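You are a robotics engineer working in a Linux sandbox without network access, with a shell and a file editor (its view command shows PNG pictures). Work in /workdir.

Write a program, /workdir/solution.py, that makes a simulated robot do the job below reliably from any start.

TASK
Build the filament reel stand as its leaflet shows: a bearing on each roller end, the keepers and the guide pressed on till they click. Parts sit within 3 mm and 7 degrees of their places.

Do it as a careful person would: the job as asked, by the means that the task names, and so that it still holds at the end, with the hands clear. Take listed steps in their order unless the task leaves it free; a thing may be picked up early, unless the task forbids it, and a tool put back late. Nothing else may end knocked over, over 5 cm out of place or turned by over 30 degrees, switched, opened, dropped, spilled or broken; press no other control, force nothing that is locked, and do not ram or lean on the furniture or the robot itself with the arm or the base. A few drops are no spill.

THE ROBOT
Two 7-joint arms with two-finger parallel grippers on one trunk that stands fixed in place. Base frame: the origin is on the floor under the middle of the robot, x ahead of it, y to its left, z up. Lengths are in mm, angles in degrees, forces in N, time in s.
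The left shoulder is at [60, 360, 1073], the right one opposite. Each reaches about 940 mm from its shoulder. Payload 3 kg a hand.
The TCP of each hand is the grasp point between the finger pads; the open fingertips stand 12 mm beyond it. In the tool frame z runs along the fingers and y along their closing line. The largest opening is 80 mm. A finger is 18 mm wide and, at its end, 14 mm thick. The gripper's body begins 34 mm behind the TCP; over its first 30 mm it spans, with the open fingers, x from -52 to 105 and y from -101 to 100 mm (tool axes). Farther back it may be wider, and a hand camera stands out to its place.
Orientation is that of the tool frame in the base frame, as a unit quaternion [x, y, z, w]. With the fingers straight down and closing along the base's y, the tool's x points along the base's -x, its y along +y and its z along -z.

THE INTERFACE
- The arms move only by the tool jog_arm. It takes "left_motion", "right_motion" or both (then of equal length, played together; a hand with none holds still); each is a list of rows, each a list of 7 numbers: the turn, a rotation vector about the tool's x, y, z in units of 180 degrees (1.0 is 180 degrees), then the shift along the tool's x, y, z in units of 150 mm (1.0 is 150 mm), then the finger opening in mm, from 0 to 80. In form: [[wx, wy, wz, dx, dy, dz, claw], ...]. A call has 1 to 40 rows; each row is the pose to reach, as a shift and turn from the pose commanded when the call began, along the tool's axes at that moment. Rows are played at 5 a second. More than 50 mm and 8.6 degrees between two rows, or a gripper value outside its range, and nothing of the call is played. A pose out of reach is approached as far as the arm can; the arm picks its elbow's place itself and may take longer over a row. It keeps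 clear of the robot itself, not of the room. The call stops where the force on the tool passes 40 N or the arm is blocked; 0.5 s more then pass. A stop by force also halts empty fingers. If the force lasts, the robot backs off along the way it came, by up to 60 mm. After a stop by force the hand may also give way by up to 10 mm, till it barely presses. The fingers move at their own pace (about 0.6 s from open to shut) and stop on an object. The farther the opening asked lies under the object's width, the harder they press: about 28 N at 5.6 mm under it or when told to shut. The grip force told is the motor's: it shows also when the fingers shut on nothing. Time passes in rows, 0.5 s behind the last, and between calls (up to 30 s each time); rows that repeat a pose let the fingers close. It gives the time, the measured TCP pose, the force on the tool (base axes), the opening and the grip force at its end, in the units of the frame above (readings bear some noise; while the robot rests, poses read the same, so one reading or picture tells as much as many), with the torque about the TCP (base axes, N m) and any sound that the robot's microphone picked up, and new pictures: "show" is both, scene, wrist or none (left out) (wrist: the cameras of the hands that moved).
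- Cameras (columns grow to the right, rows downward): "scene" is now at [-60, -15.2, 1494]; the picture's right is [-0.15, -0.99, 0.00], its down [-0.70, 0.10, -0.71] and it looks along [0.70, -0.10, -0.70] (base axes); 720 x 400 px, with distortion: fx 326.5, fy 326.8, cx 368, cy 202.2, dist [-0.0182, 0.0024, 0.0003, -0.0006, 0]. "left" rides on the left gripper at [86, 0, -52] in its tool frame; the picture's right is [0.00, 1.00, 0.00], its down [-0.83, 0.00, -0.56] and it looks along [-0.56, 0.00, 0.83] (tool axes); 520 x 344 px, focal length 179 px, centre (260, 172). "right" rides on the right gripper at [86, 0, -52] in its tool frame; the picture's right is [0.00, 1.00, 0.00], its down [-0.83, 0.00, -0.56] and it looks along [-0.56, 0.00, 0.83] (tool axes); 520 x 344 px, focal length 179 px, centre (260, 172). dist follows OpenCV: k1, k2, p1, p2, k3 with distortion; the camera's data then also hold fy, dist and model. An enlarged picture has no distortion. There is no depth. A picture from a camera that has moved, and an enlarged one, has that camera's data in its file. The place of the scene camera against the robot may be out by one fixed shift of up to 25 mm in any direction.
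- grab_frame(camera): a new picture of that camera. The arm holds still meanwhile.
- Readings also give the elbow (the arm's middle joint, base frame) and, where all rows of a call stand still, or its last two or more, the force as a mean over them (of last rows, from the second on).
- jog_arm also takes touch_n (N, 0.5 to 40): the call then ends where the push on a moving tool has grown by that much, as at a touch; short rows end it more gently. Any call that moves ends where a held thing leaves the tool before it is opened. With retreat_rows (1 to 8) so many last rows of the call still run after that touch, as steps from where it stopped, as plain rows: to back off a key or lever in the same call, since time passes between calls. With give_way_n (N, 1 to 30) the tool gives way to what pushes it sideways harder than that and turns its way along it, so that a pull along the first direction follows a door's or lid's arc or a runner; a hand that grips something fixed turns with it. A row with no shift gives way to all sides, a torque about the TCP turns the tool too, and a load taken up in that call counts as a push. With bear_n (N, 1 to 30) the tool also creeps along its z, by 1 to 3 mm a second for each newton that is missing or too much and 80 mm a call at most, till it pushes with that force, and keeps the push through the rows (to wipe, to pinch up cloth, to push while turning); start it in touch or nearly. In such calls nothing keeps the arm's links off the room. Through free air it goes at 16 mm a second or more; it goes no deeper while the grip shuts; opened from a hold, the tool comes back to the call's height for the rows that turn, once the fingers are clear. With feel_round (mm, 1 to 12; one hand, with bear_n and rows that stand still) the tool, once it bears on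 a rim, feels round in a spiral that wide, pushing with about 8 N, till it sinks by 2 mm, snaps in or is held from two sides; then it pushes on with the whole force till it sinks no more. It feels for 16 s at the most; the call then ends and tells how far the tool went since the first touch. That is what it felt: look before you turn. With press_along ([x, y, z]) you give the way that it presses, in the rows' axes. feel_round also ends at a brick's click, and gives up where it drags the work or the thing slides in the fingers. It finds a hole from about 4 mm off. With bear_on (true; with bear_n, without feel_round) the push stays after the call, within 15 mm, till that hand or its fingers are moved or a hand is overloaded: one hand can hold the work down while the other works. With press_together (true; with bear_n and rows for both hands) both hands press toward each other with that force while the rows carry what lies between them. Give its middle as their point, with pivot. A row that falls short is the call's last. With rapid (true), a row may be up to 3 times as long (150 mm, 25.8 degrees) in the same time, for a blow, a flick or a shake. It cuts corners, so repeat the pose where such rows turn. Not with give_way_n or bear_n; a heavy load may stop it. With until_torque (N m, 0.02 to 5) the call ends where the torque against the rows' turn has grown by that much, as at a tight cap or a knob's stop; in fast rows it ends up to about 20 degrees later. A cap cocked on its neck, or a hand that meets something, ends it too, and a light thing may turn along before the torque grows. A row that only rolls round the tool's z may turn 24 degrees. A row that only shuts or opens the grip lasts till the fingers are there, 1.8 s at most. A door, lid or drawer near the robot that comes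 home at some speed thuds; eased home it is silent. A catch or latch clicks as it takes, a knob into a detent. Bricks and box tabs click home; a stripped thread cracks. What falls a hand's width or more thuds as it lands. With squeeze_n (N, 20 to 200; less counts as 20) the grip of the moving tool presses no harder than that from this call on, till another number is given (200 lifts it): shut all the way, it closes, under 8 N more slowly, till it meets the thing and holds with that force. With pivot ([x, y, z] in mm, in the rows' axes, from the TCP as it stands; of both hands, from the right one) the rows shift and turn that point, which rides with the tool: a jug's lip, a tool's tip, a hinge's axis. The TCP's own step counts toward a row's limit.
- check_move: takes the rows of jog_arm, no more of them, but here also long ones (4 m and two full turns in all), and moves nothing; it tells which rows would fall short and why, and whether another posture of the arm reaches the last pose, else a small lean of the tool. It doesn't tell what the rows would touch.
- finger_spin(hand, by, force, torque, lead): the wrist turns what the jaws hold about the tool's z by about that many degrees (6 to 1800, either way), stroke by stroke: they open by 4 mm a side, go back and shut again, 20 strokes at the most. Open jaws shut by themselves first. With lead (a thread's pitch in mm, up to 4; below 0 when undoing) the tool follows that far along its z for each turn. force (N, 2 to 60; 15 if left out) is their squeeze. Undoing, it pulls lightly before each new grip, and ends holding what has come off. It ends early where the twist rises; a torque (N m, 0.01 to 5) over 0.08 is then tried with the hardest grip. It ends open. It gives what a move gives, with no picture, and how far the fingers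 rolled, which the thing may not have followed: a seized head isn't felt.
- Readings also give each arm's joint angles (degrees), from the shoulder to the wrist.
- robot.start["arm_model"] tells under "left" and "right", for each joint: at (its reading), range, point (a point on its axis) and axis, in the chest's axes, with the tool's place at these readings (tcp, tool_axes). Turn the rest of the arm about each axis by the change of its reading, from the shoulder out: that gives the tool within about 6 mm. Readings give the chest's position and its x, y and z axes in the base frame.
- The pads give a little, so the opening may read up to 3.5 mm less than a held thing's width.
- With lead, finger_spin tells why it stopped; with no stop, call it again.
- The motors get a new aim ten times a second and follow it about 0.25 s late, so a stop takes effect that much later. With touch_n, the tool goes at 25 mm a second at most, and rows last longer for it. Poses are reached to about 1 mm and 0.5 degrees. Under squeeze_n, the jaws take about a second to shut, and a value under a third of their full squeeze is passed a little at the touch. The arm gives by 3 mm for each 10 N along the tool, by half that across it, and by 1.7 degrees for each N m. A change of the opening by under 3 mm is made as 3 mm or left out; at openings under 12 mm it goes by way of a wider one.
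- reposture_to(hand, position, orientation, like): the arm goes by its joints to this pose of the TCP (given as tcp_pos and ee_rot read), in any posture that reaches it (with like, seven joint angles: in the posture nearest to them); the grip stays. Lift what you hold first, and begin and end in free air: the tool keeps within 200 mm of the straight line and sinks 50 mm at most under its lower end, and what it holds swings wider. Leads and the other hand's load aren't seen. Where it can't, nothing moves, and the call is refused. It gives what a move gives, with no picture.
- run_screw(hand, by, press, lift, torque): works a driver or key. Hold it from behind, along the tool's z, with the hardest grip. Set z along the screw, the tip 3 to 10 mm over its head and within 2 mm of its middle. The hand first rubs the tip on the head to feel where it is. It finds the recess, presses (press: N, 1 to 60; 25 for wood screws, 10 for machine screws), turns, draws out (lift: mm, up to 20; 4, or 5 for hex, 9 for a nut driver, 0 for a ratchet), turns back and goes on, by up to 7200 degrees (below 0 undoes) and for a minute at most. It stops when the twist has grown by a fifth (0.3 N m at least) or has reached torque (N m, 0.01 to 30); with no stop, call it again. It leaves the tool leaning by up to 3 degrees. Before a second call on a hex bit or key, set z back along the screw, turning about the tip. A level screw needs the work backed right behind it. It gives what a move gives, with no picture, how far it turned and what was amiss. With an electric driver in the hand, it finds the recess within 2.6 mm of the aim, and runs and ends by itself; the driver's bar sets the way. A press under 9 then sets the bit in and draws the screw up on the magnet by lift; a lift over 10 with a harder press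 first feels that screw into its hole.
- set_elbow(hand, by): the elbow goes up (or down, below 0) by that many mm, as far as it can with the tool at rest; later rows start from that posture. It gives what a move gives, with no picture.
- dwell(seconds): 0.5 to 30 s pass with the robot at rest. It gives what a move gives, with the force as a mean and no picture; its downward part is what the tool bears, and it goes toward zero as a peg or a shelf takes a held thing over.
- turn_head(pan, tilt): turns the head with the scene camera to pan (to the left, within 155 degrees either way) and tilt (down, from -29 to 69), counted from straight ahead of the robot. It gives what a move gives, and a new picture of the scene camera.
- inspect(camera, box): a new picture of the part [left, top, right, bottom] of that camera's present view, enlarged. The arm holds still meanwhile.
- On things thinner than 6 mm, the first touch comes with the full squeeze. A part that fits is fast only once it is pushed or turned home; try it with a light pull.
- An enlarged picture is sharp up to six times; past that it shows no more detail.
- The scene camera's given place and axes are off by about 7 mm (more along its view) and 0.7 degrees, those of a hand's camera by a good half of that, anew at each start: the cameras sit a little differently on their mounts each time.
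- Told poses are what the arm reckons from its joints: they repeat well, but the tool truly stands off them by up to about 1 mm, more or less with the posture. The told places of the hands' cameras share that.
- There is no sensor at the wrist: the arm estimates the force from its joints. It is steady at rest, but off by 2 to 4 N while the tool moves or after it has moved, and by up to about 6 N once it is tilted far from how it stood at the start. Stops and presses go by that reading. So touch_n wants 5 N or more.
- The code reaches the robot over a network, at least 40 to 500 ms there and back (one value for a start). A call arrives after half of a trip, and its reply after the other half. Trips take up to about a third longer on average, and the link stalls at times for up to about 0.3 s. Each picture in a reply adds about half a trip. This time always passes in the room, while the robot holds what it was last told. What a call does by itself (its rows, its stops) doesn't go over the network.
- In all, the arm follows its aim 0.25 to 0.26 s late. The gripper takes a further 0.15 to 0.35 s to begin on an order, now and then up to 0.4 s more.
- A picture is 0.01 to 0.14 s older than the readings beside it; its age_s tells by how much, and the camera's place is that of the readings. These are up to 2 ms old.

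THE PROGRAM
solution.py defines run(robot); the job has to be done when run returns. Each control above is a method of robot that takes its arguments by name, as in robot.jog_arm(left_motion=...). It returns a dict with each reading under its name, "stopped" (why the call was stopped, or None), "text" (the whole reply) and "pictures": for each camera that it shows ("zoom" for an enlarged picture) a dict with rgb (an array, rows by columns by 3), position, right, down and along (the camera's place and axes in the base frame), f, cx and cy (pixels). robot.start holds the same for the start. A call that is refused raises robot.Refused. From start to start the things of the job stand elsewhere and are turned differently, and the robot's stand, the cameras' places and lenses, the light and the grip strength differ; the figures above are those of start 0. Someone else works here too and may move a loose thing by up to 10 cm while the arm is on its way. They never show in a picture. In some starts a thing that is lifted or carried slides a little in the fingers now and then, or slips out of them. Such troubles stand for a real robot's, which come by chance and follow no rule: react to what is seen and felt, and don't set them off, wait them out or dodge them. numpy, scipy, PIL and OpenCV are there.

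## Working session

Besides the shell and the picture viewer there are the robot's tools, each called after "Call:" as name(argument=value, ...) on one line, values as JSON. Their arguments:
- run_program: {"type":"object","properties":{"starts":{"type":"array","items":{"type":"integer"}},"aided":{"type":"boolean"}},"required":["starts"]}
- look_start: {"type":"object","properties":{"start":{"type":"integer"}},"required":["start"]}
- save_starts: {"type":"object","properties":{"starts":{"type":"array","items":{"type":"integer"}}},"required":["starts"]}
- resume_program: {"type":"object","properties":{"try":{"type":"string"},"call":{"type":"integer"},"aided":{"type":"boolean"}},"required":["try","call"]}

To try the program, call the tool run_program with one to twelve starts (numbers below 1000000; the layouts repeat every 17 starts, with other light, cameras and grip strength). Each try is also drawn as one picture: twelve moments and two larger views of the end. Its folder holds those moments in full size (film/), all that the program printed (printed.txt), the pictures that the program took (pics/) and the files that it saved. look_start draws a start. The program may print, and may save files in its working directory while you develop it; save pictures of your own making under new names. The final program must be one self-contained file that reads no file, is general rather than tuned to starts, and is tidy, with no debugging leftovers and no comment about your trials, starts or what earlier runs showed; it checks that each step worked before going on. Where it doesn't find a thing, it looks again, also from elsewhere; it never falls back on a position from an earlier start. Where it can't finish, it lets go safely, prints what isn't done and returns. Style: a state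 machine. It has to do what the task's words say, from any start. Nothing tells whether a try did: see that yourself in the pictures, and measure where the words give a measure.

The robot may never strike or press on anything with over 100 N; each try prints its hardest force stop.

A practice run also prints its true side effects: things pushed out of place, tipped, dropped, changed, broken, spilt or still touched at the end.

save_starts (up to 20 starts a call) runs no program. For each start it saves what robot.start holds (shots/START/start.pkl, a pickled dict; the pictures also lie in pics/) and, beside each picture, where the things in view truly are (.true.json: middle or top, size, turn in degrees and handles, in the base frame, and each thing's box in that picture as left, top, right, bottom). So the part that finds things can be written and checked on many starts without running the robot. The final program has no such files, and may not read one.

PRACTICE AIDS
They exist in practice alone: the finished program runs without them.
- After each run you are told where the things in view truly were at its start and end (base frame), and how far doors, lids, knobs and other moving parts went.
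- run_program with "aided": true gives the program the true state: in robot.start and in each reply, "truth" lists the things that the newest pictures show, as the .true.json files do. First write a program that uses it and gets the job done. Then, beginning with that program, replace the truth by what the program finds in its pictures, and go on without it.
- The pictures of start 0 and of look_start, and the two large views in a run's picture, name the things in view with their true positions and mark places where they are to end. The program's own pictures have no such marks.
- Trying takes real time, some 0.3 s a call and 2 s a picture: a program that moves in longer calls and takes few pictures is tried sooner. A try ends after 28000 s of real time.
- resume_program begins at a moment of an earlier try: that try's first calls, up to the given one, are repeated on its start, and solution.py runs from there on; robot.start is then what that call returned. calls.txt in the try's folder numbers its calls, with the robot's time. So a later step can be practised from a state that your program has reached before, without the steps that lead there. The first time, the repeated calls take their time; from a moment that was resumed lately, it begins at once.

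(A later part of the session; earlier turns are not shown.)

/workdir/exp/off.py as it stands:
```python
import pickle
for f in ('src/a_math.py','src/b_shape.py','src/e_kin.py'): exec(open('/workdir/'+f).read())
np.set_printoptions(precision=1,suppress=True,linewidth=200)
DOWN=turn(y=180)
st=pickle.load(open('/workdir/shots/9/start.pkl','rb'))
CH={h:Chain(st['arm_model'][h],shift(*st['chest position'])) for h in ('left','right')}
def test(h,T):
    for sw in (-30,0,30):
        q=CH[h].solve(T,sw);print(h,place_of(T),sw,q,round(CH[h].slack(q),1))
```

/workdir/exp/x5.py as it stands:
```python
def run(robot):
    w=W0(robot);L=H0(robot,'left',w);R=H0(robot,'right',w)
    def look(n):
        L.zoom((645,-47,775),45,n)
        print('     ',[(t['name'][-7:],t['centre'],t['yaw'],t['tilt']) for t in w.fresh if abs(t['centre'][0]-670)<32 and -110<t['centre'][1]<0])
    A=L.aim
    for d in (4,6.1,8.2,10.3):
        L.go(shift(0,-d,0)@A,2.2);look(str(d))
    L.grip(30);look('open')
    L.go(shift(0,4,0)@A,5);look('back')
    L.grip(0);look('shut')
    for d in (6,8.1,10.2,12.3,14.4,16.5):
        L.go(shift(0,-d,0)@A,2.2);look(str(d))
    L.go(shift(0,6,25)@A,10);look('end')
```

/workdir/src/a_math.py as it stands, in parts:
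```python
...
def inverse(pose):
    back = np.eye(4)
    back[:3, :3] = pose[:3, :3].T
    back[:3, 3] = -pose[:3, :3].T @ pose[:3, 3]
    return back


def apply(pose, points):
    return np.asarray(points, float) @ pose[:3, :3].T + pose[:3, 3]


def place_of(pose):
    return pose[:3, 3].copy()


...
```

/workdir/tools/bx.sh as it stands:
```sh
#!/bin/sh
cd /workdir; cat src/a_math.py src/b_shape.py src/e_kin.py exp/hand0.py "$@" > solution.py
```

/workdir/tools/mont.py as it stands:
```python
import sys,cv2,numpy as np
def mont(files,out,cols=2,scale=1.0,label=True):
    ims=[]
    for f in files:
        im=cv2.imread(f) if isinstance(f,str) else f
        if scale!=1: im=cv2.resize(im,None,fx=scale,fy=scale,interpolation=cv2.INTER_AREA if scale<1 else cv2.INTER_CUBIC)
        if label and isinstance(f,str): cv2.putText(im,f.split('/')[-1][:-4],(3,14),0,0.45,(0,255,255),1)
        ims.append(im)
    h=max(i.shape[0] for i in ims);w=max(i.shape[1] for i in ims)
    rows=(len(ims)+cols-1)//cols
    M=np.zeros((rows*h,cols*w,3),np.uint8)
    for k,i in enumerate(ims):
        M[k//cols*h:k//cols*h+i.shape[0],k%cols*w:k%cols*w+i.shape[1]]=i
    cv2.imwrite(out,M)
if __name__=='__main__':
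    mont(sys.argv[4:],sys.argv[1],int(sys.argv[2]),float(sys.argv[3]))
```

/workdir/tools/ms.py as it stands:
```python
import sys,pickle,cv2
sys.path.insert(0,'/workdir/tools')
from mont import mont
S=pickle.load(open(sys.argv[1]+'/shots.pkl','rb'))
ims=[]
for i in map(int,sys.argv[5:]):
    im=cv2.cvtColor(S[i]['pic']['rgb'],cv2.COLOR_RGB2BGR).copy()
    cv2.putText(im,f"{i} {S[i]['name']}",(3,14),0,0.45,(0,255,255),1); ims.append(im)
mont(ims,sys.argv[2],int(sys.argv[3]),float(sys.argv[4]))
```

Call:
resume_program(try="013_start9", call=121, aided=true)

```text
start 9: the program ran to its end; ended at 236 s after 42 calls; force stops 0; side effects: none; picture: runs/014_start9/film.png
truly, at the start (base frame, mm): reel stand base middle [649.0, -92.0, 751.0], turned -89.0 degrees; side cheek middle [750.0, -59.0, 764.0], turned -87.0 degrees; side cheek middle [738.0, -257.0, 764.0], turned -6.0 degrees; reel roller middle [812.0, 161.0, 770.0], turned -91.0 degrees; black-sealed bearing middle [645.0, 160.0, 761.0], turned -91.0 degrees; black-sealed bearing middle [644.0, 96.0, 761.0], turned -91.0 degrees; reel roller middle [811.0, 91.0, 770.0], turned -91.0 degrees; black-sealed bearing middle [700.0, 159.0, 761.0], turned -91.0 degrees; black-sealed bearing middle [699.0, 95.0, 761.0], turned -91.0 degrees; guide post middle [554.0, -118.0, 767.0], turned -154.0 degrees; bearing keeper middle [665.0, -325.0, 761.0], turned 7.0 degrees; bearing keeper middle [671.0, -372.0, 761.0], turned 7.0 degrees; filament guide middle [797.0, -196.0, 754.0], turned -74.0 degrees; keeper board middle [668.0, -350.0, 750.0], turned -83.0 degrees; roller parts board middle [750.0, 126.0, 752.0], turned -91.0 degrees
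truly, at the end (base frame, mm): reel stand base middle [684.0, -106.0, 751.0], turned -177.0 degrees; side cheek middle [703.0, -153.0, 772.0], turned -177.0 degrees; side cheek middle [698.0, -57.0, 771.0], turned 3.0 degrees; reel roller middle [756.0, -103.0, 774.0], turned -177.0 degrees; black-sealed bearing middle [645.0, 160.0, 761.0], turned -91.0 degrees; black-sealed bearing middle [646.0, -31.0, 743.0], turned 13.0 degrees; reel roller middle [646.0, -109.0, 774.0], turned -177.0 degrees; black-sealed bearing middle [700.0, 159.0, 761.0], turned -91.0 degrees; black-sealed bearing middle [699.0, 95.0, 761.0], turned -91.0 degrees; guide post middle [554.0, -118.0, 767.0], turned -154.0 degrees; bearing keeper middle [665.0, -325.0, 761.0], turned 7.0 degrees; bearing keeper middle [671.0, -372.0, 761.0], turned 7.0 degrees; filament guide middle [797.0, -196.0, 754.0], turned -74.0 degrees; roller parts board middle [750.0, 127.0, 752.0], turned -91.0 degrees; keeper board middle [668.0, -350.0, 750.0], turned -83.0 degrees; reel stand leaflet middle [1079.0, -68.0, 873.0], turned -88.0 degrees
 -21.2 779.4] err [ 0.3  -0.4   0.3  -0.08  0.08 -0.02] F [ 1.7 -0.4  1. ] w 0.0 28.6 | None | 
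      [('nd base', [683.0, -103.0, 751.0], -178.0, 0), ('e cheek', [699.0, -54.0, 771.0], 2.0, 0), ('bearing', [646.0, -31.0, 743.0], 13.0, 180), (' roller', [646.0, -106.0, 774.0], -178.0, 90)]
go left t 218.3 at [644.8 -30.3 779.6] err [ 0.3   0.5   0.5  -0.08  0.08 -0.02] F [ 0.  -0.1  2.4] w 0.0 28.1 | None | 
      [('nd base', [683.0, -103.0, 751.0], -178.0, 0), ('e cheek', [699.0, -54.0, 771.0], 2.0, 0), ('bearing', [646.0, -31.0, 743.0], 13.0, 180), (' roller', [646.0, -106.0, 774.0], -178.0, 90)]
go left t 220.8 at [644.6 -32.3 779.4] err [ 0.1   0.6   0.3  -0.08  0.08 -0.02] F [-0.7  0.8  1.2] w 0.0 27.9 | None | 
      [('nd base', [683.0, -103.0, 751.0], -178.0, 0), ('e cheek', [699.0, -54.0, 771.0], 2.0, 0), ('bearing', [646.0, -31.0, 743.0], 13.0, 180), (' roller', [646.0, -106.0, 774.0], -178.0, 90)]
go left t 223.3 at [645.4 -34.6 779.6] err [ 0.9   0.4   0.5  -0.08  0.08 -0.02] F [-0.8 -1.3  2.8] w 0.0 28.1 | None | 
      [('nd base', [683.0, -103.0, 751.0], -178.0, 0), ('e cheek', [699.0, -54.0, 771.0], 2.0, 0), ('bearing', [646.0, -31.0, 743.0], 13.0, 180), (' roller', [646.0, -106.0, 774.0], -178.0, 90)]
go left t 225.8 at [644.9 -36.7 779.6] err [ 0.4   0.4   0.5  -0.08  0.08 -0.02] F [0.4 0.6 4.9] w 0.0 27.8 | None | 
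      [('nd base', [683.0, -103.0, 751.0], -178.0, 0), ('e cheek', [699.0, -55.0, 772.0], 2.0, 1), ('bearing', [646.0, -31.0, 743.0], 13.0, 180), (' roller', [646.0, -106.0, 774.0], -178.0, 90)]
go left t 228.5 at [645.1 -37.8 780. ] err [ 0.6   1.4   0.9  -0.08  0.08 -0.02] F [-0.5  2.1  4.5] w 0.0 28.4 | None | 
      [('nd base', [683.0, -104.0, 751.0], -178.0, 0), ('e cheek', [698.0, -56.0, 772.0], 2.0, 4), ('bearing', [646.0, -31.0, 743.0], 13.0, 180), (' roller', [646.0, -106.0, 774.0], -178.0, 90)]
go left t 231.0 at [644.7 -40.6 780. ] err [ 0.2   0.7   0.9  -0.08  0.08 -0.02] F [-1.   1.4  3.6] w 0.0 28.4 | None | 
      [('nd base', [684.0, -106.0, 751.0], -177.0, 0), ('e cheek', [698.0, -58.0, 772.0], 3.0, 4), ('bearing', [646.0, -31.0, 743.0], 13.0, 180), (' roller', [646.0, -109.0, 774.0], -177.0, 90)]
go left t 234.2 at [644.3 -17.9 804.3] err [-0.2   0.9   0.2  -0.08  0.08 -0.02] F [ 0.5 -0.4  1.8] w 0.0 28.6 | None | 
      [('nd base', [684.0, -106.0, 751.0], -177.0, 0), ('e cheek', [698.0, -57.0, 771.0], 3.0, 0), ('bearing', [646.0, -31.0, 743.0], 13.0, 180), (' roller', [646.0, -109.0, 774.0], -177.0, 90)]
```

```bash
cd /workdir; python tools/ms.py runs/014_start9 view/a.png 4 0.9 1 2 3 4 5 6 7 9 10 11 12 13; cat runs/014_start9/printed.txt | cut -c1-250 | head -14
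```

```text
go left t 198.8 at [644.6 -28.5 779.4] err [ 0.1   0.3   0.3   0.02  0.13 -0.13] F [0.5 0.2 0.4] w 20.2 37.7 | None | 
      [('nd base', [683.0, -100.0, 751.0], -179.0, 0), ('e cheek', [700.0, -52.0, 771.0], 1.0, 0), ('bearing', [645.0, -42.0, 774.0], -1.0, 90), (' roller', [646.0, -101.0, 774.0], -179.0, 90)]
go left t 201.5 at [645.1 -30.4 779.4] err [0.6  0.5  0.3  0.02 0.02 0.08] F [-1.3 -0.2  1.4] w 20.2 38.0 | None | 
      [('nd base', [683.0, -100.0, 751.0], -179.0, 0), ('e cheek', [700.0, -53.0, 772.0], 1.0, 1), ('bearing', [645.0, -44.0, 774.0], -1.0, 90), (' roller', [646.0, -101.0, 774.0], -179.0, 90)]
go left t 204.1 at [645.1 -31.7 779.8] err [0.6  1.3  0.7  0.1  0.1  0.05] F [-1.7  2.2  2. ] w 20.2 38.4 | None | 
      [('nd base', [683.0, -101.0, 751.0], -179.0, 0), ('e cheek', [699.0, -54.0, 772.0], 1.0, 3), ('bearing', [645.0, -45.0, 774.0], -1.0, 90), (' roller', [646.0, -103.0, 774.0], -179.0, 90)]
go left t 206.6 at [644.4 -34.4 779.4] err [-0.1   0.7   0.3   0.1   0.1   0.05] F [0.6 3.3 2.6] w 20.2 38.0 | None | 
      [('nd base', [683.0, -103.0, 751.0], -178.0, 0), ('e cheek', [699.0, -56.0, 772.0], 2.0, 4), ('bearing', [645.0, -48.0, 773.0], -1.0, 90), (' roller', [646.0, -106.0, 774.0], -178.0, 90)]
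grip left t 209.2 at [645.3 -34.9 779. ] err [ 0.8   0.2  -0.1  -0.08  0.08 -0.02] F [-0.1  0.8  1.3] w 30.2 0.1 | None | 
      [('nd base', [683.0, -103.0, 751.0], -178.0, 0), ('e cheek', [699.0, -54.0, 771.0], 2.0, 0), ('bearing', [646.0, -31.0, 743.0], 13.0, 180), (' roller', [646.0, -106.0, 774.0], -178.0, 90)]
go left t 212.0 at [644.9 -21.2 779.5] err [ 0.4  -0.4   0.4  -0.08  0.08 -0.02] F [ 1.8 -0.6  1. ] w 30.2 0.0 | None | 
      [('nd base', [683.0, -103.0, 751.0], -178.0, 0), ('e cheek', [699.0, -54.0, 771.0], 2.0, 0), ('bearing', [646.0, -31.0, 743.0], 13.0, 180), (' roller', [646.0, -106.0, 774.0], -178.0, 90)]
grip left t 214.9 at [644.8 -21.2 779.4] err [ 0.3  -0.4   0.3  -0.08  0.08 -0.02] F [ 1.7 -0.4  1. ] w 0.0 28.6 | None | 
      [('nd base', [683.0, -103.0, 751.0], -178.0, 0), ('e cheek', [699.0, -54.0, 771.0], 2.0, 0), ('bearing', [646.0, -31.0, 743.0], 13.0, 180), (' roller', [646.0, -106.0, 774.0], -178.0, 90)]
```

View /workdir/view/a.png

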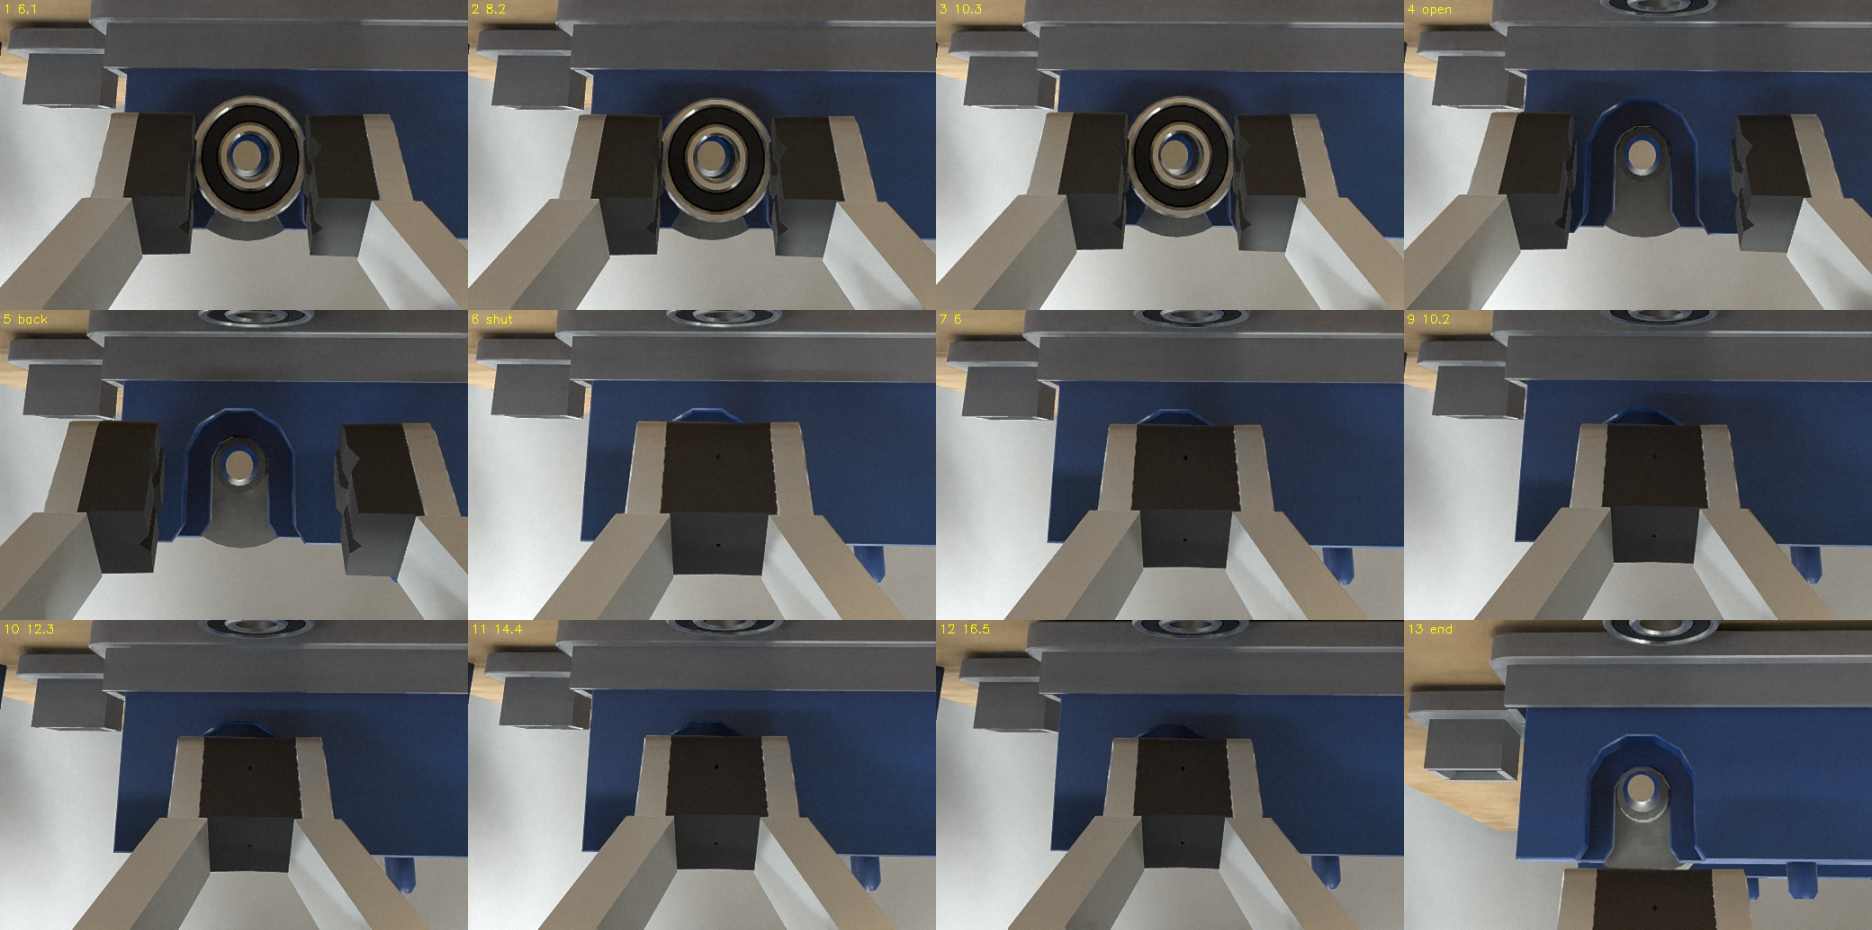

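```bash
cd /workdir; python - <<'E'
exec(open('/workdir/exp/off.py').read())
np.set_printoptions(precision=2)
for s in pickle.load(open('runs/014_start9/shots.pkl','rb')):
    p=s['pic'];print(s['name'],place_of(s['pose']),p['position'],p['along'],p['right'],apply(inverse(s['pose']),p['position']),p['f'],p['cx'],p['cy'])
E
sed -i 's/A=L.aim/A=shift(-0.7,0,0)@L.aim/; s/for d in (6,8.1,10.2,12.3,14.4,16.5)/for d in (4,6.1,8.2,10.3,12.4)/;s/(4,6.1,8.2,10.3):/(4,6.1,8.2):/' exp/x5.py; tools/bx.sh exp/x5.py
```

```text
4 [644.6 -28.5 779.4] [643.3  72.8 772.2] [ 0.01 -0.93 -0.36] [ 1.    0.01 -0.  ] [ 87.14  -0.01 -52.17] 640.2 261.8 -86.0
6.1 [645.1 -30.4 779.4] [644.   70.6 772.4] [ 0.01 -0.93 -0.36] [ 1.    0.02 -0.  ] [ 86.78   0.53 -52.16] 627.1 267.0 -80.7
8.2 [645.1 -31.7 779.8] [643.7  69.4 772.7] [ 0.01 -0.93 -0.36] [ 1.    0.02 -0.  ] [ 86.99   0.2  -52.02] 620.8 265.2 -76.4
10.3 [644.4 -34.4 779.4] [643.3  66.7 772.2] [ 0.01 -0.93 -0.36] [ 1.    0.02 -0.  ] [ 87.04   0.5  -51.94] 607.2 261.7 -74.4
open [645.3 -34.9 779. ] [644.1  66.6 772.3] [ 0.01 -0.93 -0.36] [ 1.    0.02 -0.  ] [ 86.92   0.27 -52.85] 608.5 266.8 -74.9
back [644.9 -21.2 779.5] [643.8  80.  772.5] [ 0.01 -0.93 -0.36] [ 1.    0.02 -0.  ] [ 86.85   0.36 -52.43] 675.4 265.7 -98.3
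shut [644.8 -21.2 779.4] [643.8  79.9 772.5] [ 0.01 -0.93 -0.36] [ 1.    0.02 -0.  ] [ 86.71   0.46 -52.45] 675.4 265.7 -98.3
6 [644.8 -30.3 779.6] [643.8  70.8 772.6] [ 0.01 -0.93 -0.36] [ 1.    0.02 -0.  ] [ 86.77   0.46 -52.37] 632.0 265.3 -80.9
8.1 [644.6 -32.3 779.4] [643.4  69.  772.4] [ 0.01 -0.93 -0.36] [ 1.    0.02 -0.  ] [ 86.93   0.26 -52.49] 619.3 263.5 -79.3
10.2 [645.4 -34.6 779.6] [644.1  66.7 772.6] [ 0.01 -0.93 -0.36] [ 1.    0.02 -0.  ] [ 86.93   0.16 -52.49] 611.2 266.8 -74.3
12.3 [644.9 -36.7 779.6] [644.   64.5 772.8] [ 0.01 -0.93 -0.36] [ 1.    0.02 -0.  ] [ 86.73   0.56 -52.59] 595.5 266.7 -66.3
14.4 [645.1 -37.8 780. ] [643.8  63.  772.8] [ 0.01 -0.93 -0.36] [ 1.    0.02 -0.  ] [ 86.64   0.16 -52.04] 590.9 265.0 -66.2
16.5 [644.7 -40.6 780. ] [643.7  60.4 772.8] [ 0.01 -0.93 -0.36] [ 1.    0.02 -0.  ] [ 86.8    0.46 -52.15] 573.5 263.2 -57.5
end [644.3 -17.9 804.3] [643.5  83.1 797.4] [ 0.01 -0.93 -0.36] [ 1.    0.02 -0.  ] [ 86.62   0.66 -52.39] 749.2 264.2 29.4
```

Call:
resume_program(try="013_start9", call=121, aided=true)

```text
start 9: the program ran to its end; ended at 231 s after 36 calls; force stops 0; side effects: none; picture: runs/015_start9/film.png
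truly, at the start (base frame, mm): reel stand base middle [649.0, -92.0, 751.0], turned -89.0 degrees; side cheek middle [750.0, -59.0, 764.0], turned -87.0 degrees; side cheek middle [738.0, -257.0, 764.0], turned -6.0 degrees; reel roller middle [812.0, 161.0, 770.0], turned -91.0 degrees; black-sealed bearing middle [645.0, 160.0, 761.0], turned -91.0 degrees; black-sealed bearing middle [644.0, 96.0, 761.0], turned -91.0 degrees; reel roller middle [811.0, 91.0, 770.0], turned -91.0 degrees; black-sealed bearing middle [700.0, 159.0, 761.0], turned -91.0 degrees; black-sealed bearing middle [699.0, 95.0, 761.0], turned -91.0 degrees; guide post middle [554.0, -118.0, 767.0], turned -154.0 degrees; bearing keeper middle [665.0, -325.0, 761.0], turned 7.0 degrees; bearing keeper middle [671.0, -372.0, 761.0], turned 7.0 degrees; filament guide middle [797.0, -196.0, 754.0], turned -74.0 degrees; keeper board middle [668.0, -350.0, 750.0], turned -83.0 degrees; roller parts board middle [750.0, 126.0, 752.0], turned -91.0 degrees
truly, at the end (base frame, mm): reel stand base middle [683.0, -102.0, 751.0], turned -178.0 degrees; side cheek middle [702.0, -150.0, 772.0], turned -178.0 degrees; side cheek middle [699.0, -54.0, 771.0], turned 2.0 degrees; reel roller middle [755.0, -101.0, 774.0], turned -178.0 degrees; black-sealed bearing middle [645.0, 160.0, 761.0], turned -91.0 degrees; black-sealed bearing middle [644.0, -31.0, 747.0], turned 15.0 degrees; reel roller middle [645.0, -105.0, 774.0], turned -178.0 degrees; black-sealed bearing middle [700.0, 159.0, 761.0], turned -91.0 degrees; black-sealed bearing middle [699.0, 95.0, 761.0], turned -91.0 degrees; guide post middle [554.0, -118.0, 767.0], turned -154.0 degrees; bearing keeper middle [665.0, -325.0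, 761.0], turned 7.0 degrees; bearing keeper middle [671.0, -372.0, 761.0], turned 7.0 degrees; filament guide middle [797.0, -196.0, 754.0], turned -74.0 degrees; roller parts board middle [750.0, 127.0, 752.0], turned -91.0 degrees; keeper board middle [668.0, -350.0, 750.0], turned -83.0 degrees; reel stand leaflet middle [1079.0, -68.0, 873.0], turned -88.0 degrees
2 -20.8 778.8] err [ 0.4   0.   -0.3  -0.08  0.08 -0.02] F [ 0.6 -1.2  1.8] w 30.2 0.0 | None | 
      [('nd base', [683.0, -100.0, 751.0], -179.0, 0), ('e cheek', [700.0, -52.0, 771.0], 1.0, 0), ('bearing', [645.0, -31.0, 748.0], 16.0, 152), (' roller', [646.0, -101.0, 774.0], -179.0, 90)]
grip left t 212.7 at [644.2 -20.8 778.8] err [ 0.4   0.   -0.3  -0.08  0.08 -0.02] F [ 0.5 -1.1  2. ] w 0.0 28.3 | None | 
      [('nd base', [683.0, -100.0, 751.0], -179.0, 0), ('e cheek', [700.0, -52.0, 771.0], 1.0, 0), ('bearing', [645.0, -31.0, 748.0], 16.0, 152), (' roller', [646.0, -101.0, 774.0], -179.0, 90)]
go left t 215.8 at [644.6 -29.2 779. ] err [ 0.8  -0.4  -0.1  -0.08  0.08 -0.02] F [-0.8  0.5  2.2] w 0.0 27.9 | None | 
      [('nd base', [683.0, -100.0, 751.0], -179.0, 0), ('e cheek', [700.0, -52.0, 771.0], 1.0, 0), ('bearing', [645.0, -31.0, 748.0], 16.0, 152), (' roller', [646.0, -101.0, 774.0], -179.0, 90)]
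go left t 218.4 at [644.  -30.6 779.2] err [ 0.2   0.3   0.1  -0.08  0.08 -0.02] F [ 0.7 -0.7  2.5] w 0.0 28.1 | None | 
      [('nd base', [683.0, -100.0, 751.0], -179.0, 0), ('e cheek', [700.0, -52.0, 771.0], 1.0, 0), ('bearing', [645.0, -31.0, 748.0], 16.0, 152), (' roller', [646.0, -101.0, 774.0], -179.0, 90)]
go left t 220.8 at [643.9 -32.8 779. ] err [ 0.1   0.2  -0.1  -0.08  0.08 -0.02] F [-0.3  0.2  0.7] w 0.0 28.2 | None | 
      [('nd base', [683.0, -100.0, 751.0], -179.0, 0), ('e cheek', [700.0, -52.0, 771.0], 1.0, 0), ('bearing', [645.0, -31.0, 748.0], 16.0, 152), (' roller', [646.0, -101.0, 774.0], -179.0, 90)]
go left t 223.5 at [644.9 -34.2 779.6] err [ 1.1   0.9   0.5  -0.08  0.08 -0.02] F [0.1 2.1 3. ] w 0.0 27.9 | None | 
      [('nd base', [683.0, -101.0, 751.0], -179.0, 0), ('e cheek', [700.0, -53.0, 772.0], 1.0, 3), ('bearing', [644.0, -31.0, 748.0], 16.0, 153), (' roller', [646.0, -103.0, 774.0], -179.0, 90)]
go left t 225.9 at [644.6 -36.3 779.8] err [ 0.8   0.9   0.7  -0.08  0.08 -0.02] F [0.1 2.1 3.5] w 0.0 28.1 | None | 
      [('nd base', [683.0, -102.0, 751.0], -178.0, 0), ('e cheek', [699.0, -55.0, 772.0], 2.0, 4), ('bearing', [644.0, -31.0, 747.0], 15.0, 156), (' roller', [645.0, -105.0, 774.0], -178.0, 90)]
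go left t 229.2 at [644.4 -18.7 804.3] err [ 0.6   0.1   0.2  -0.08  0.08 -0.02] F [-0.2 -0.9  3.1] w 0.0 28.1 | None | 
      [('nd base', [683.0, -102.0, 751.0], -178.0, 0), ('e cheek', [699.0, -54.0, 771.0], 2.0, 0), ('bearing', [644.0, -31.0, 747.0], 15.0, 156), (' roller', [645.0, -105.0, 774.0], -178.0, 90)]
```

```bash
cd /workdir; python tools/ms.py runs/015_start9 view/a.png 4 0.9 0 1 2 3 4 8 9 11; cat runs/015_start9/printed.txt | cut -c1-250 | head -8
```

```text
go left t 198.8 at [644.5 -28.3 779.3] err [ 0.7   0.5   0.2   0.02  0.13 -0.13] F [0.6 0.3 0.4] w 20.2 37.7 | None | 
      [('nd base', [683.0, -100.0, 751.0], -179.0, 0), ('e cheek', [700.0, -52.0, 771.0], 1.0, 0), ('bearing', [645.0, -41.0, 774.0], -1.0, 90), (' roller', [646.0, -101.0, 774.0], -179.0, 90)]
go left t 201.5 at [644.1 -30.5 779.4] err [ 0.3   0.4   0.3   0.02  0.13 -0.13] F [-0.8 -0.3  0.9] w 20.2 38.0 | None | 
      [('nd base', [683.0, -100.0, 751.0], -179.0, 0), ('e cheek', [700.0, -52.0, 771.0], 1.0, 0), ('bearing', [644.0, -44.0, 774.0], -1.0, 90), (' roller', [646.0, -101.0, 774.0], -179.0, 90)]
go left t 204.1 at [643.9 -32.5 779.5] err [ 0.1   0.5   0.4   0.02  0.13 -0.13] F [-1.2  0.   1.2] w 20.2 37.7 | None | 
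      [('nd base', [683.0, -100.0, 751.0], -179.0, 0), ('e cheek', [700.0, -52.0, 771.0], 1.0, 0), ('bearing', [644.0, -46.0, 774.0], -1.0, 90), (' roller', [646.0, -101.0, 774.0], -179.0, 90)]
grip left t 207.0 at [643.8 -32.5 779.5] err [ 0.    0.5   0.4  -0.08  0.08 -0.02] F [-1.4  0.1  1.2] w 30.2 0.1 | None | 
      [('nd base', [683.0, -100.0, 751.0], -179.0, 0), ('e cheek', [700.0, -52.0, 771.0], 1.0, 0), ('bearing', [645.0, -31.0, 748.0], 16.0, 152), (' roller', [646.0, -101.0, 774.0], -179.0, 90)]
```

View /workdir/view/a.png

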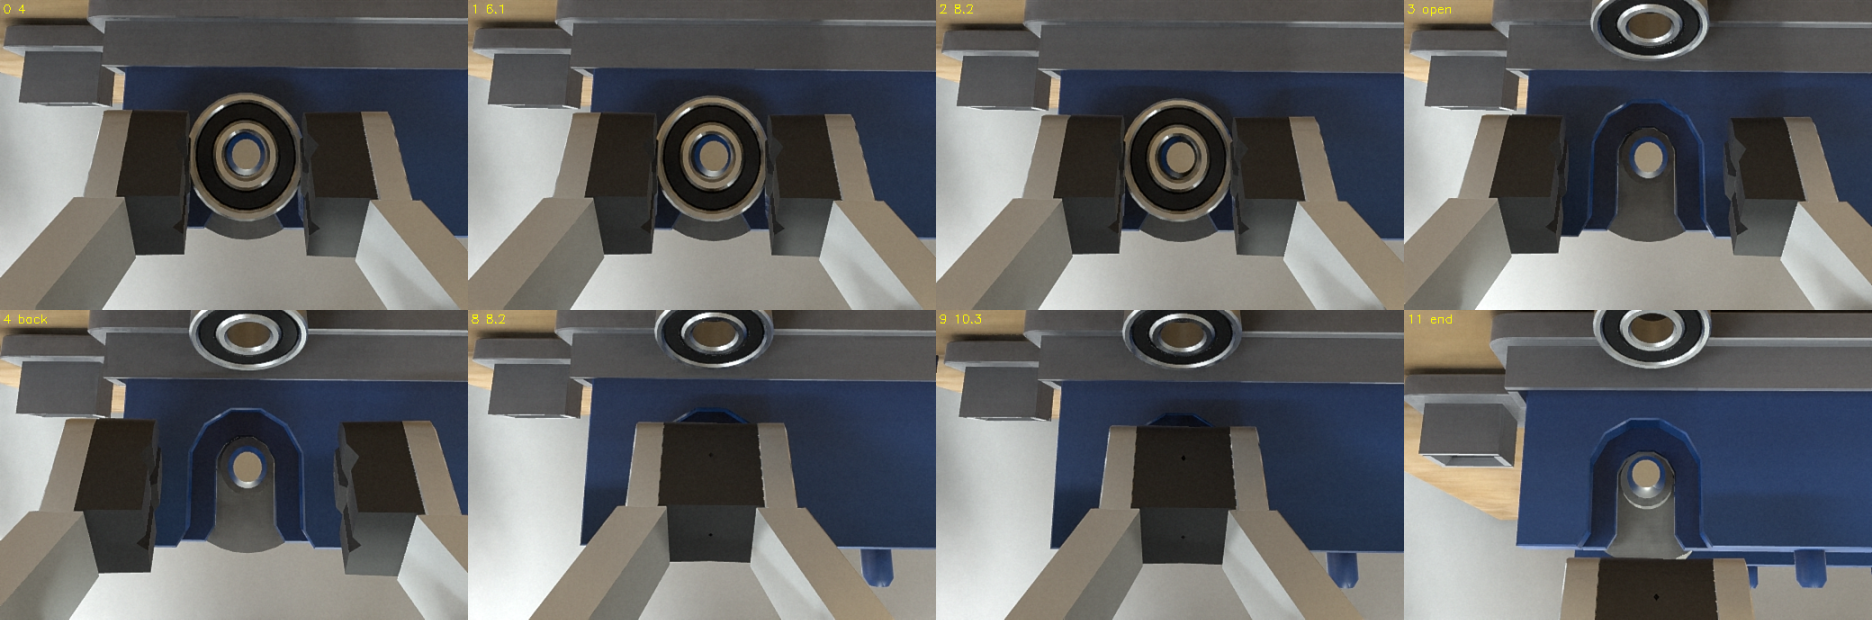

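```bash
cd /workdir; cat > exp/x6.py <<'E'
def run(robot):
    S=[];last=robot.start
    def ins(h,box,name):
        p=robot.inspect(camera=h,box=box)['pictures']['zoom']
        S.append(dict(name=name,cam=h,pic=p,width=last[h+'_opening'],read={k:v for k,v in last.items() if k.startswith(h)}))
    for h in ('left','right'):
        ins(h,[80,205,216,295],'a');ins(h,[304,205,440,295],'b')
    last=robot.jog_arm(left_motion=[[0,0,0,0,0,0,20]]*2,right_motion=[[0,0,0,0,0,0,20]]*2)
    for h in ('left','right'): ins(h,[184,200,336,300],'c')
    pickle.dump(S,open('shots.pkl','wb'))
E
tools/bx.sh exp/x6.py
```

```text
(no output)
```

Call:
run_program(starts=[9,1,4,6,13], aided=true)

```text
start 9: the program ran to its end; ended at 6 s after 7 calls; force stops 0; side effects: none; picture: runs/016_start9/film.png
truly, at the start (base frame, mm): reel stand base middle [649.0, -92.0, 751.0], turned -89.0 degrees; side cheek middle [750.0, -59.0, 764.0], turned -87.0 degrees; side cheek middle [738.0, -257.0, 764.0], turned -6.0 degrees; reel roller middle [812.0, 161.0, 770.0], turned -91.0 degrees; black-sealed bearing middle [645.0, 160.0, 761.0], turned -91.0 degrees; black-sealed bearing middle [644.0, 96.0, 761.0], turned -91.0 degrees; reel roller middle [811.0, 91.0, 770.0], turned -91.0 degrees; black-sealed bearing middle [700.0, 159.0, 761.0], turned -91.0 degrees; black-sealed bearing middle [699.0, 95.0, 761.0], turned -91.0 degrees; guide post middle [554.0, -118.0, 767.0], turned -154.0 degrees; bearing keeper middle [665.0, -325.0, 761.0], turned 7.0 degrees; bearing keeper middle [671.0, -372.0, 761.0], turned 7.0 degrees; filament guide middle [797.0, -196.0, 754.0], turned -74.0 degrees; keeper board middle [668.0, -350.0, 750.0], turned -83.0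 degrees; roller parts board middle [750.0, 126.0, 752.0], turned -91.0 degrees
truly, at the end (base frame, mm): reel stand base middle [649.0, -92.0, 751.0], turned -89.0 degrees; side cheek middle [750.0, -59.0, 764.0], turned -87.0 degrees; side cheek middle [738.0, -257.0, 764.0], turned -6.0 degrees; reel roller middle [812.0, 161.0, 770.0], turned -91.0 degrees; black-sealed bearing middle [645.0, 160.0, 761.0], turned -91.0 degrees; black-sealed bearing middle [644.0, 96.0, 761.0], turned -91.0 degrees; reel roller middle [811.0, 91.0, 770.0], turned -91.0 degrees; black-sealed bearing middle [700.0, 159.0, 761.0], turned -91.0 degrees; black-sealed bearing middle [699.0, 95.0, 761.0], turned -91.0 degrees; guide post middle [554.0, -118.0, 767.0], turned -154.0 degrees; bearing keeper middle [665.0, -325.0, 761.0], turned 7.0 degrees; bearing keeper middle [671.0, -372.0, 761.0], turned 7.0 degrees; filament guide middle [797.0, -196.0, 754.0], turned -74.0 degrees; keeper board middle [668.0, -350.0, 750.0], turned -83.0 degrees; roller parts board middle [750.0, 126.0, 752.0], turned -91.0 degrees

start 1: the program ran to its end; ended at 5 s after 7 calls; force stops 0; side effects: none; picture: runs/016_start1/film.png
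truly, at the start (base frame, mm): reel stand base middle [703.0, -63.0, 751.0], turned 94.0 degrees; side cheek middle [833.0, -103.0, 764.0], turned -89.0 degrees; side cheek middle [635.0, -271.0, 764.0], turned -10.0 degrees; reel roller middle [745.0, 179.0, 770.0], turned -92.0 degrees; black-sealed bearing middle [578.0, 182.0, 761.0], turned -92.0 degrees; black-sealed bearing middle [575.0, 118.0, 761.0], turned -92.0 degrees; reel roller middle [742.0, 109.0, 770.0], turned -92.0 degrees; black-sealed bearing middle [632.0, 180.0, 761.0], turned -92.0 degrees; black-sealed bearing middle [630.0, 116.0, 761.0], turned -92.0 degrees; guide post middle [774.0, -379.0, 767.0], turned 164.0 degrees; bearing keeper middle [656.0, -342.0, 761.0], turned 0.0 degrees; bearing keeper middle [656.0, -390.0, 761.0], turned 0.0 degrees; filament guide middle [778.0, -298.0, 754.0], turned -61.0 degrees; roller parts board middle [681.0, 146.0, 752.0], turned -92.0 degrees; keeper board middle [656.0, -368.0, 750.0], turned -90.0 degrees
truly, at the end (base frame, mm): reel stand base middle [703.0, -63.0, 751.0], turned 94.0 degrees; side cheek middle [833.0, -103.0, 764.0], turned -89.0 degrees; side cheek middle [635.0, -271.0, 764.0], turned -10.0 degrees; reel roller middle [745.0, 179.0, 770.0], turned -92.0 degrees; black-sealed bearing middle [578.0, 182.0, 761.0], turned -92.0 degrees; black-sealed bearing middle [575.0, 118.0, 761.0], turned -92.0 degrees; reel roller middle [742.0, 109.0, 770.0], turned -92.0 degrees; black-sealed bearing middle [632.0, 180.0, 761.0], turned -92.0 degrees; black-sealed bearing middle [630.0, 116.0, 761.0], turned -92.0 degrees; guide post middle [774.0, -379.0, 767.0], turned 164.0 degrees; bearing keeper middle [656.0, -342.0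, 761.0], turned 0.0 degrees; bearing keeper middle [656.0, -390.0, 761.0], turned 0.0 degrees; filament guide middle [778.0, -298.0, 754.0], turned -61.0 degrees; roller parts board middle [681.0, 146.0, 752.0], turned -92.0 degrees; keeper board middle [656.0, -368.0, 750.0], turned -90.0 degrees

start 4: the program ran to its end; ended at 3 s after 7 calls; force stops 0; side effects: none; picture: runs/016_start4/film.png
truly, at the start (base frame, mm): reel stand base middle [670.0, -64.0, 751.0], turned -116.0 degrees; side cheek middle [877.0, -93.0, 764.0], turned -109.0 degrees; side cheek middle [753.0, -285.0, 764.0], turned -2.0 degrees; reel roller middle [813.0, 196.0, 770.0], turned -88.0 degrees; black-sealed bearing middle [646.0, 188.0, 761.0], turned -88.0 degrees; black-sealed bearing middle [648.0, 124.0, 761.0], turned -88.0 degrees; reel roller middle [815.0, 126.0, 770.0], turned -88.0 degrees; black-sealed bearing middle [701.0, 190.0, 761.0], turned -88.0 degrees; black-sealed bearing middle [703.0, 126.0, 761.0], turned -88.0 degrees; guide post middle [779.0, -249.0, 767.0], turned 125.0 degrees; bearing keeper middle [689.0, -367.0, 761.0], turned 18.0 degrees; bearing keeper middle [703.0, -413.0, 761.0], turned 18.0 degrees; filament guide middle [898.0, -272.0, 754.0], turned 20.0 degrees; roller parts board middle [752.0, 159.0, 752.0], turned -88.0 degrees; sun gear middle [827.0, 408.0, 780.0], turned -90.0 degrees; keeper board middle [696.0, -392.0, 750.0], turned -72.0 degrees
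truly, at the end (base frame, mm): reel stand base middle [670.0, -64.0, 751.0], turned -116.0 degrees; side cheek middle [877.0, -93.0, 764.0], turned -109.0 degrees; side cheek middle [753.0, -285.0, 764.0], turned -2.0 degrees; reel roller middle [813.0, 196.0, 770.0], turned -88.0 degrees; black-sealed bearing middle [646.0, 188.0, 761.0], turned -88.0 degrees; black-sealed bearing middle [648.0, 124.0, 761.0], turned -88.0 degrees; reel roller middle [815.0, 126.0, 770.0], turned -88.0 degrees; black-sealed bearing middle [701.0, 190.0, 761.0], turned -88.0 degrees; black-sealed bearing middle [703.0, 126.0, 761.0], turned -88.0 degrees; guide post middle [779.0, -249.0, 767.0], turned 125.0 degrees; bearing keeper middle [689.0, -367.0, 761.0], turned 18.0 degrees; bearing keeper middle [703.0, -413.0, 761.0], turned 18.0 degrees; filament guide middle [898.0, -272.0, 754.0], turned 20.0 degrees; roller parts board middle [752.0, 159.0, 752.0], turned -88.0 degrees; sun gear middle [827.0, 408.0, 780.0], turned -90.0 degrees; keeper board middle [696.0, -392.0, 750.0], turned -72.0 degrees

start 6: the program ran to its end; ended at 6 s after 7 calls; force stops 0; side effects: none; picture: runs/016_start6/film.png
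truly, at the start (base frame, mm): reel stand base middle [656.0, -101.0, 751.0], turned 168.0 degrees; side cheek middle [826.0, -116.0, 764.0], turned -78.0 degrees; side cheek middle [639.0, -262.0, 764.0], turned 0.0 degrees; reel roller middle [732.0, 180.0, 770.0], turned -64.0 degrees; black-sealed bearing middle [584.0, 103.0, 761.0], turned -64.0 degrees; black-sealed bearing middle [613.0, 46.0, 761.0], turned -64.0 degrees; reel roller middle [764.0, 118.0, 770.0], turned -64.0 degrees; black-sealed bearing middle [634.0, 127.0, 761.0], turned -64.0 degrees; black-sealed bearing middle [662.0, 70.0, 761.0], turned -64.0 degrees; guide post middle [696.0, -454.0, 767.0], turned -97.0 degrees; bearing keeper middle [772.0, -329.0, 761.0], turned -14.0 degrees; bearing keeper middle [760.0, -376.0, 761.0], turned -14.0 degrees; filament guide middle [805.0, -234.0, 754.0], turned -14.0 degrees; roller parts board middle [693.0, 121.0, 752.0], turned -64.0 degrees; keeper board middle [766.0, -354.0, 750.0], turned -104.0 degrees
truly, at the end (base frame, mm): reel stand base middle [656.0, -101.0, 751.0], turned 168.0 degrees; side cheek middle [826.0, -116.0, 764.0], turned -78.0 degrees; side cheek middle [639.0, -262.0, 764.0], turned 0.0 degrees; reel roller middle [732.0, 180.0, 770.0], turned -64.0 degrees; black-sealed bearing middle [584.0, 103.0, 761.0], turned -64.0 degrees; black-sealed bearing middle [613.0, 46.0, 761.0], turned -64.0 degrees; reel roller middle [764.0, 118.0, 770.0], turned -64.0 degrees; black-sealed bearing middle [634.0, 127.0, 761.0], turned -64.0 degrees; black-sealed bearing middle [662.0, 70.0, 761.0], turned -64.0 degrees; guide post middle [696.0, -454.0, 767.0], turned -97.0 degrees; bearing keeper middle [772.0, -329.0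, 761.0], turned -14.0 degrees; bearing keeper middle [760.0, -376.0, 761.0], turned -14.0 degrees; filament guide middle [805.0, -234.0, 754.0], turned -14.0 degrees; roller parts board middle [693.0, 121.0, 752.0], turned -64.0 degrees; keeper board middle [766.0, -354.0, 750.0], turned -104.0 degrees

start 13: the program ran to its end; ended at 4 s after 7 calls; force stops 0; side effects: none; picture: runs/016_start13/film.png
truly, at the start (base frame, mm): reel stand base middle [690.0, -86.0, 751.0], turned 166.0 degrees; side cheek middle [860.0, -68.0, 764.0], turned -90.0 degrees; side cheek middle [739.0, -229.0, 764.0], turned -16.0 degrees; reel roller middle [777.0, 186.0, 770.0], turned -79.0 degrees; black-sealed bearing middle [614.0, 151.0, 761.0], turned -79.0 degrees; black-sealed bearing middle [626.0, 88.0, 761.0], turned -79.0 degrees; reel roller middle [791.0, 117.0, 770.0], turned -79.0 degrees; black-sealed bearing middle [668.0, 162.0, 761.0], turned -79.0 degrees; black-sealed bearing middle [680.0, 99.0, 761.0], turned -79.0 degrees; guide post middle [623.0, -225.0, 767.0], turned 170.0 degrees; bearing keeper middle [666.0, -356.0, 761.0], turned -26.0 degrees; bearing keeper middle [646.0, -399.0, 761.0], turned -26.0 degrees; filament guide middle [884.0, -361.0, 754.0], turned -144.0 degrees; roller parts board middle [723.0, 140.0, 752.0], turned -79.0 degrees; keeper board middle [655.0, -379.0, 750.0], turned -116.0 degrees; sun gear middle [827.0, 408.0, 780.0], turned -90.0 degrees
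truly, at the end (base frame, mm): reel stand base middle [690.0, -86.0, 751.0], turned 166.0 degrees; side cheek middle [860.0, -68.0, 764.0], turned -90.0 degrees; side cheek middle [739.0, -229.0, 764.0], turned -16.0 degrees; reel roller middle [777.0, 186.0, 770.0], turned -79.0 degrees; black-sealed bearing middle [614.0, 151.0, 761.0], turned -79.0 degrees; black-sealed bearing middle [626.0, 88.0, 761.0], turned -79.0 degrees; reel roller middle [791.0, 117.0, 770.0], turned -79.0 degrees; black-sealed bearing middle [668.0, 162.0, 761.0], turned -79.0 degrees; black-sealed bearing middle [680.0, 99.0, 761.0], turned -79.0 degrees; guide post middle [623.0, -225.0, 767.0], turned 170.0 degrees; bearing keeper middle [666.0, -356.0, 761.0], turned -26.0 degrees; bearing keeper middle [646.0, -399.0, 761.0], turned -26.0 degrees; filament guide middle [884.0, -361.0, 754.0], turned -144.0 degrees; roller parts board middle [723.0, 140.0, 752.0], turned -79.0 degrees; keeper board middle [655.0, -379.0, 750.0], turned -116.0 degrees; sun gear middle [827.0, 408.0, 780.0], turned -90.0 degrees
```

```bash
cd /workdir; python - <<'E'
import sys,pickle,cv2,numpy as np
sys.path.insert(0,'tools')
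from mont import mont
ims=[]
for s,idx in ((9,(0,1,4)),(4,(2,3,5)),(13,(0,1,4))):
    S=pickle.load(open(f'runs/016_start{s}/shots.pkl','rb'))
    print([x['width'] for x in S])
    ims+=[(255*(cv2.cvtColor(S[i]['pic']['rgb'],cv2.COLOR_RGB2BGR)/255.)**0.7).astype(np.uint8) for i in idx]
mont(ims,'view/a.png',3,1.1)
E
```

```text
[80.0, 80.0, 80.0, 80.0, 19.6, 19.6]
[80.0, 80.0, 80.0, 80.0, 20.3, 19.6]
[79.9, 79.9, 79.9, 79.9, 19.6, 20.5]
```

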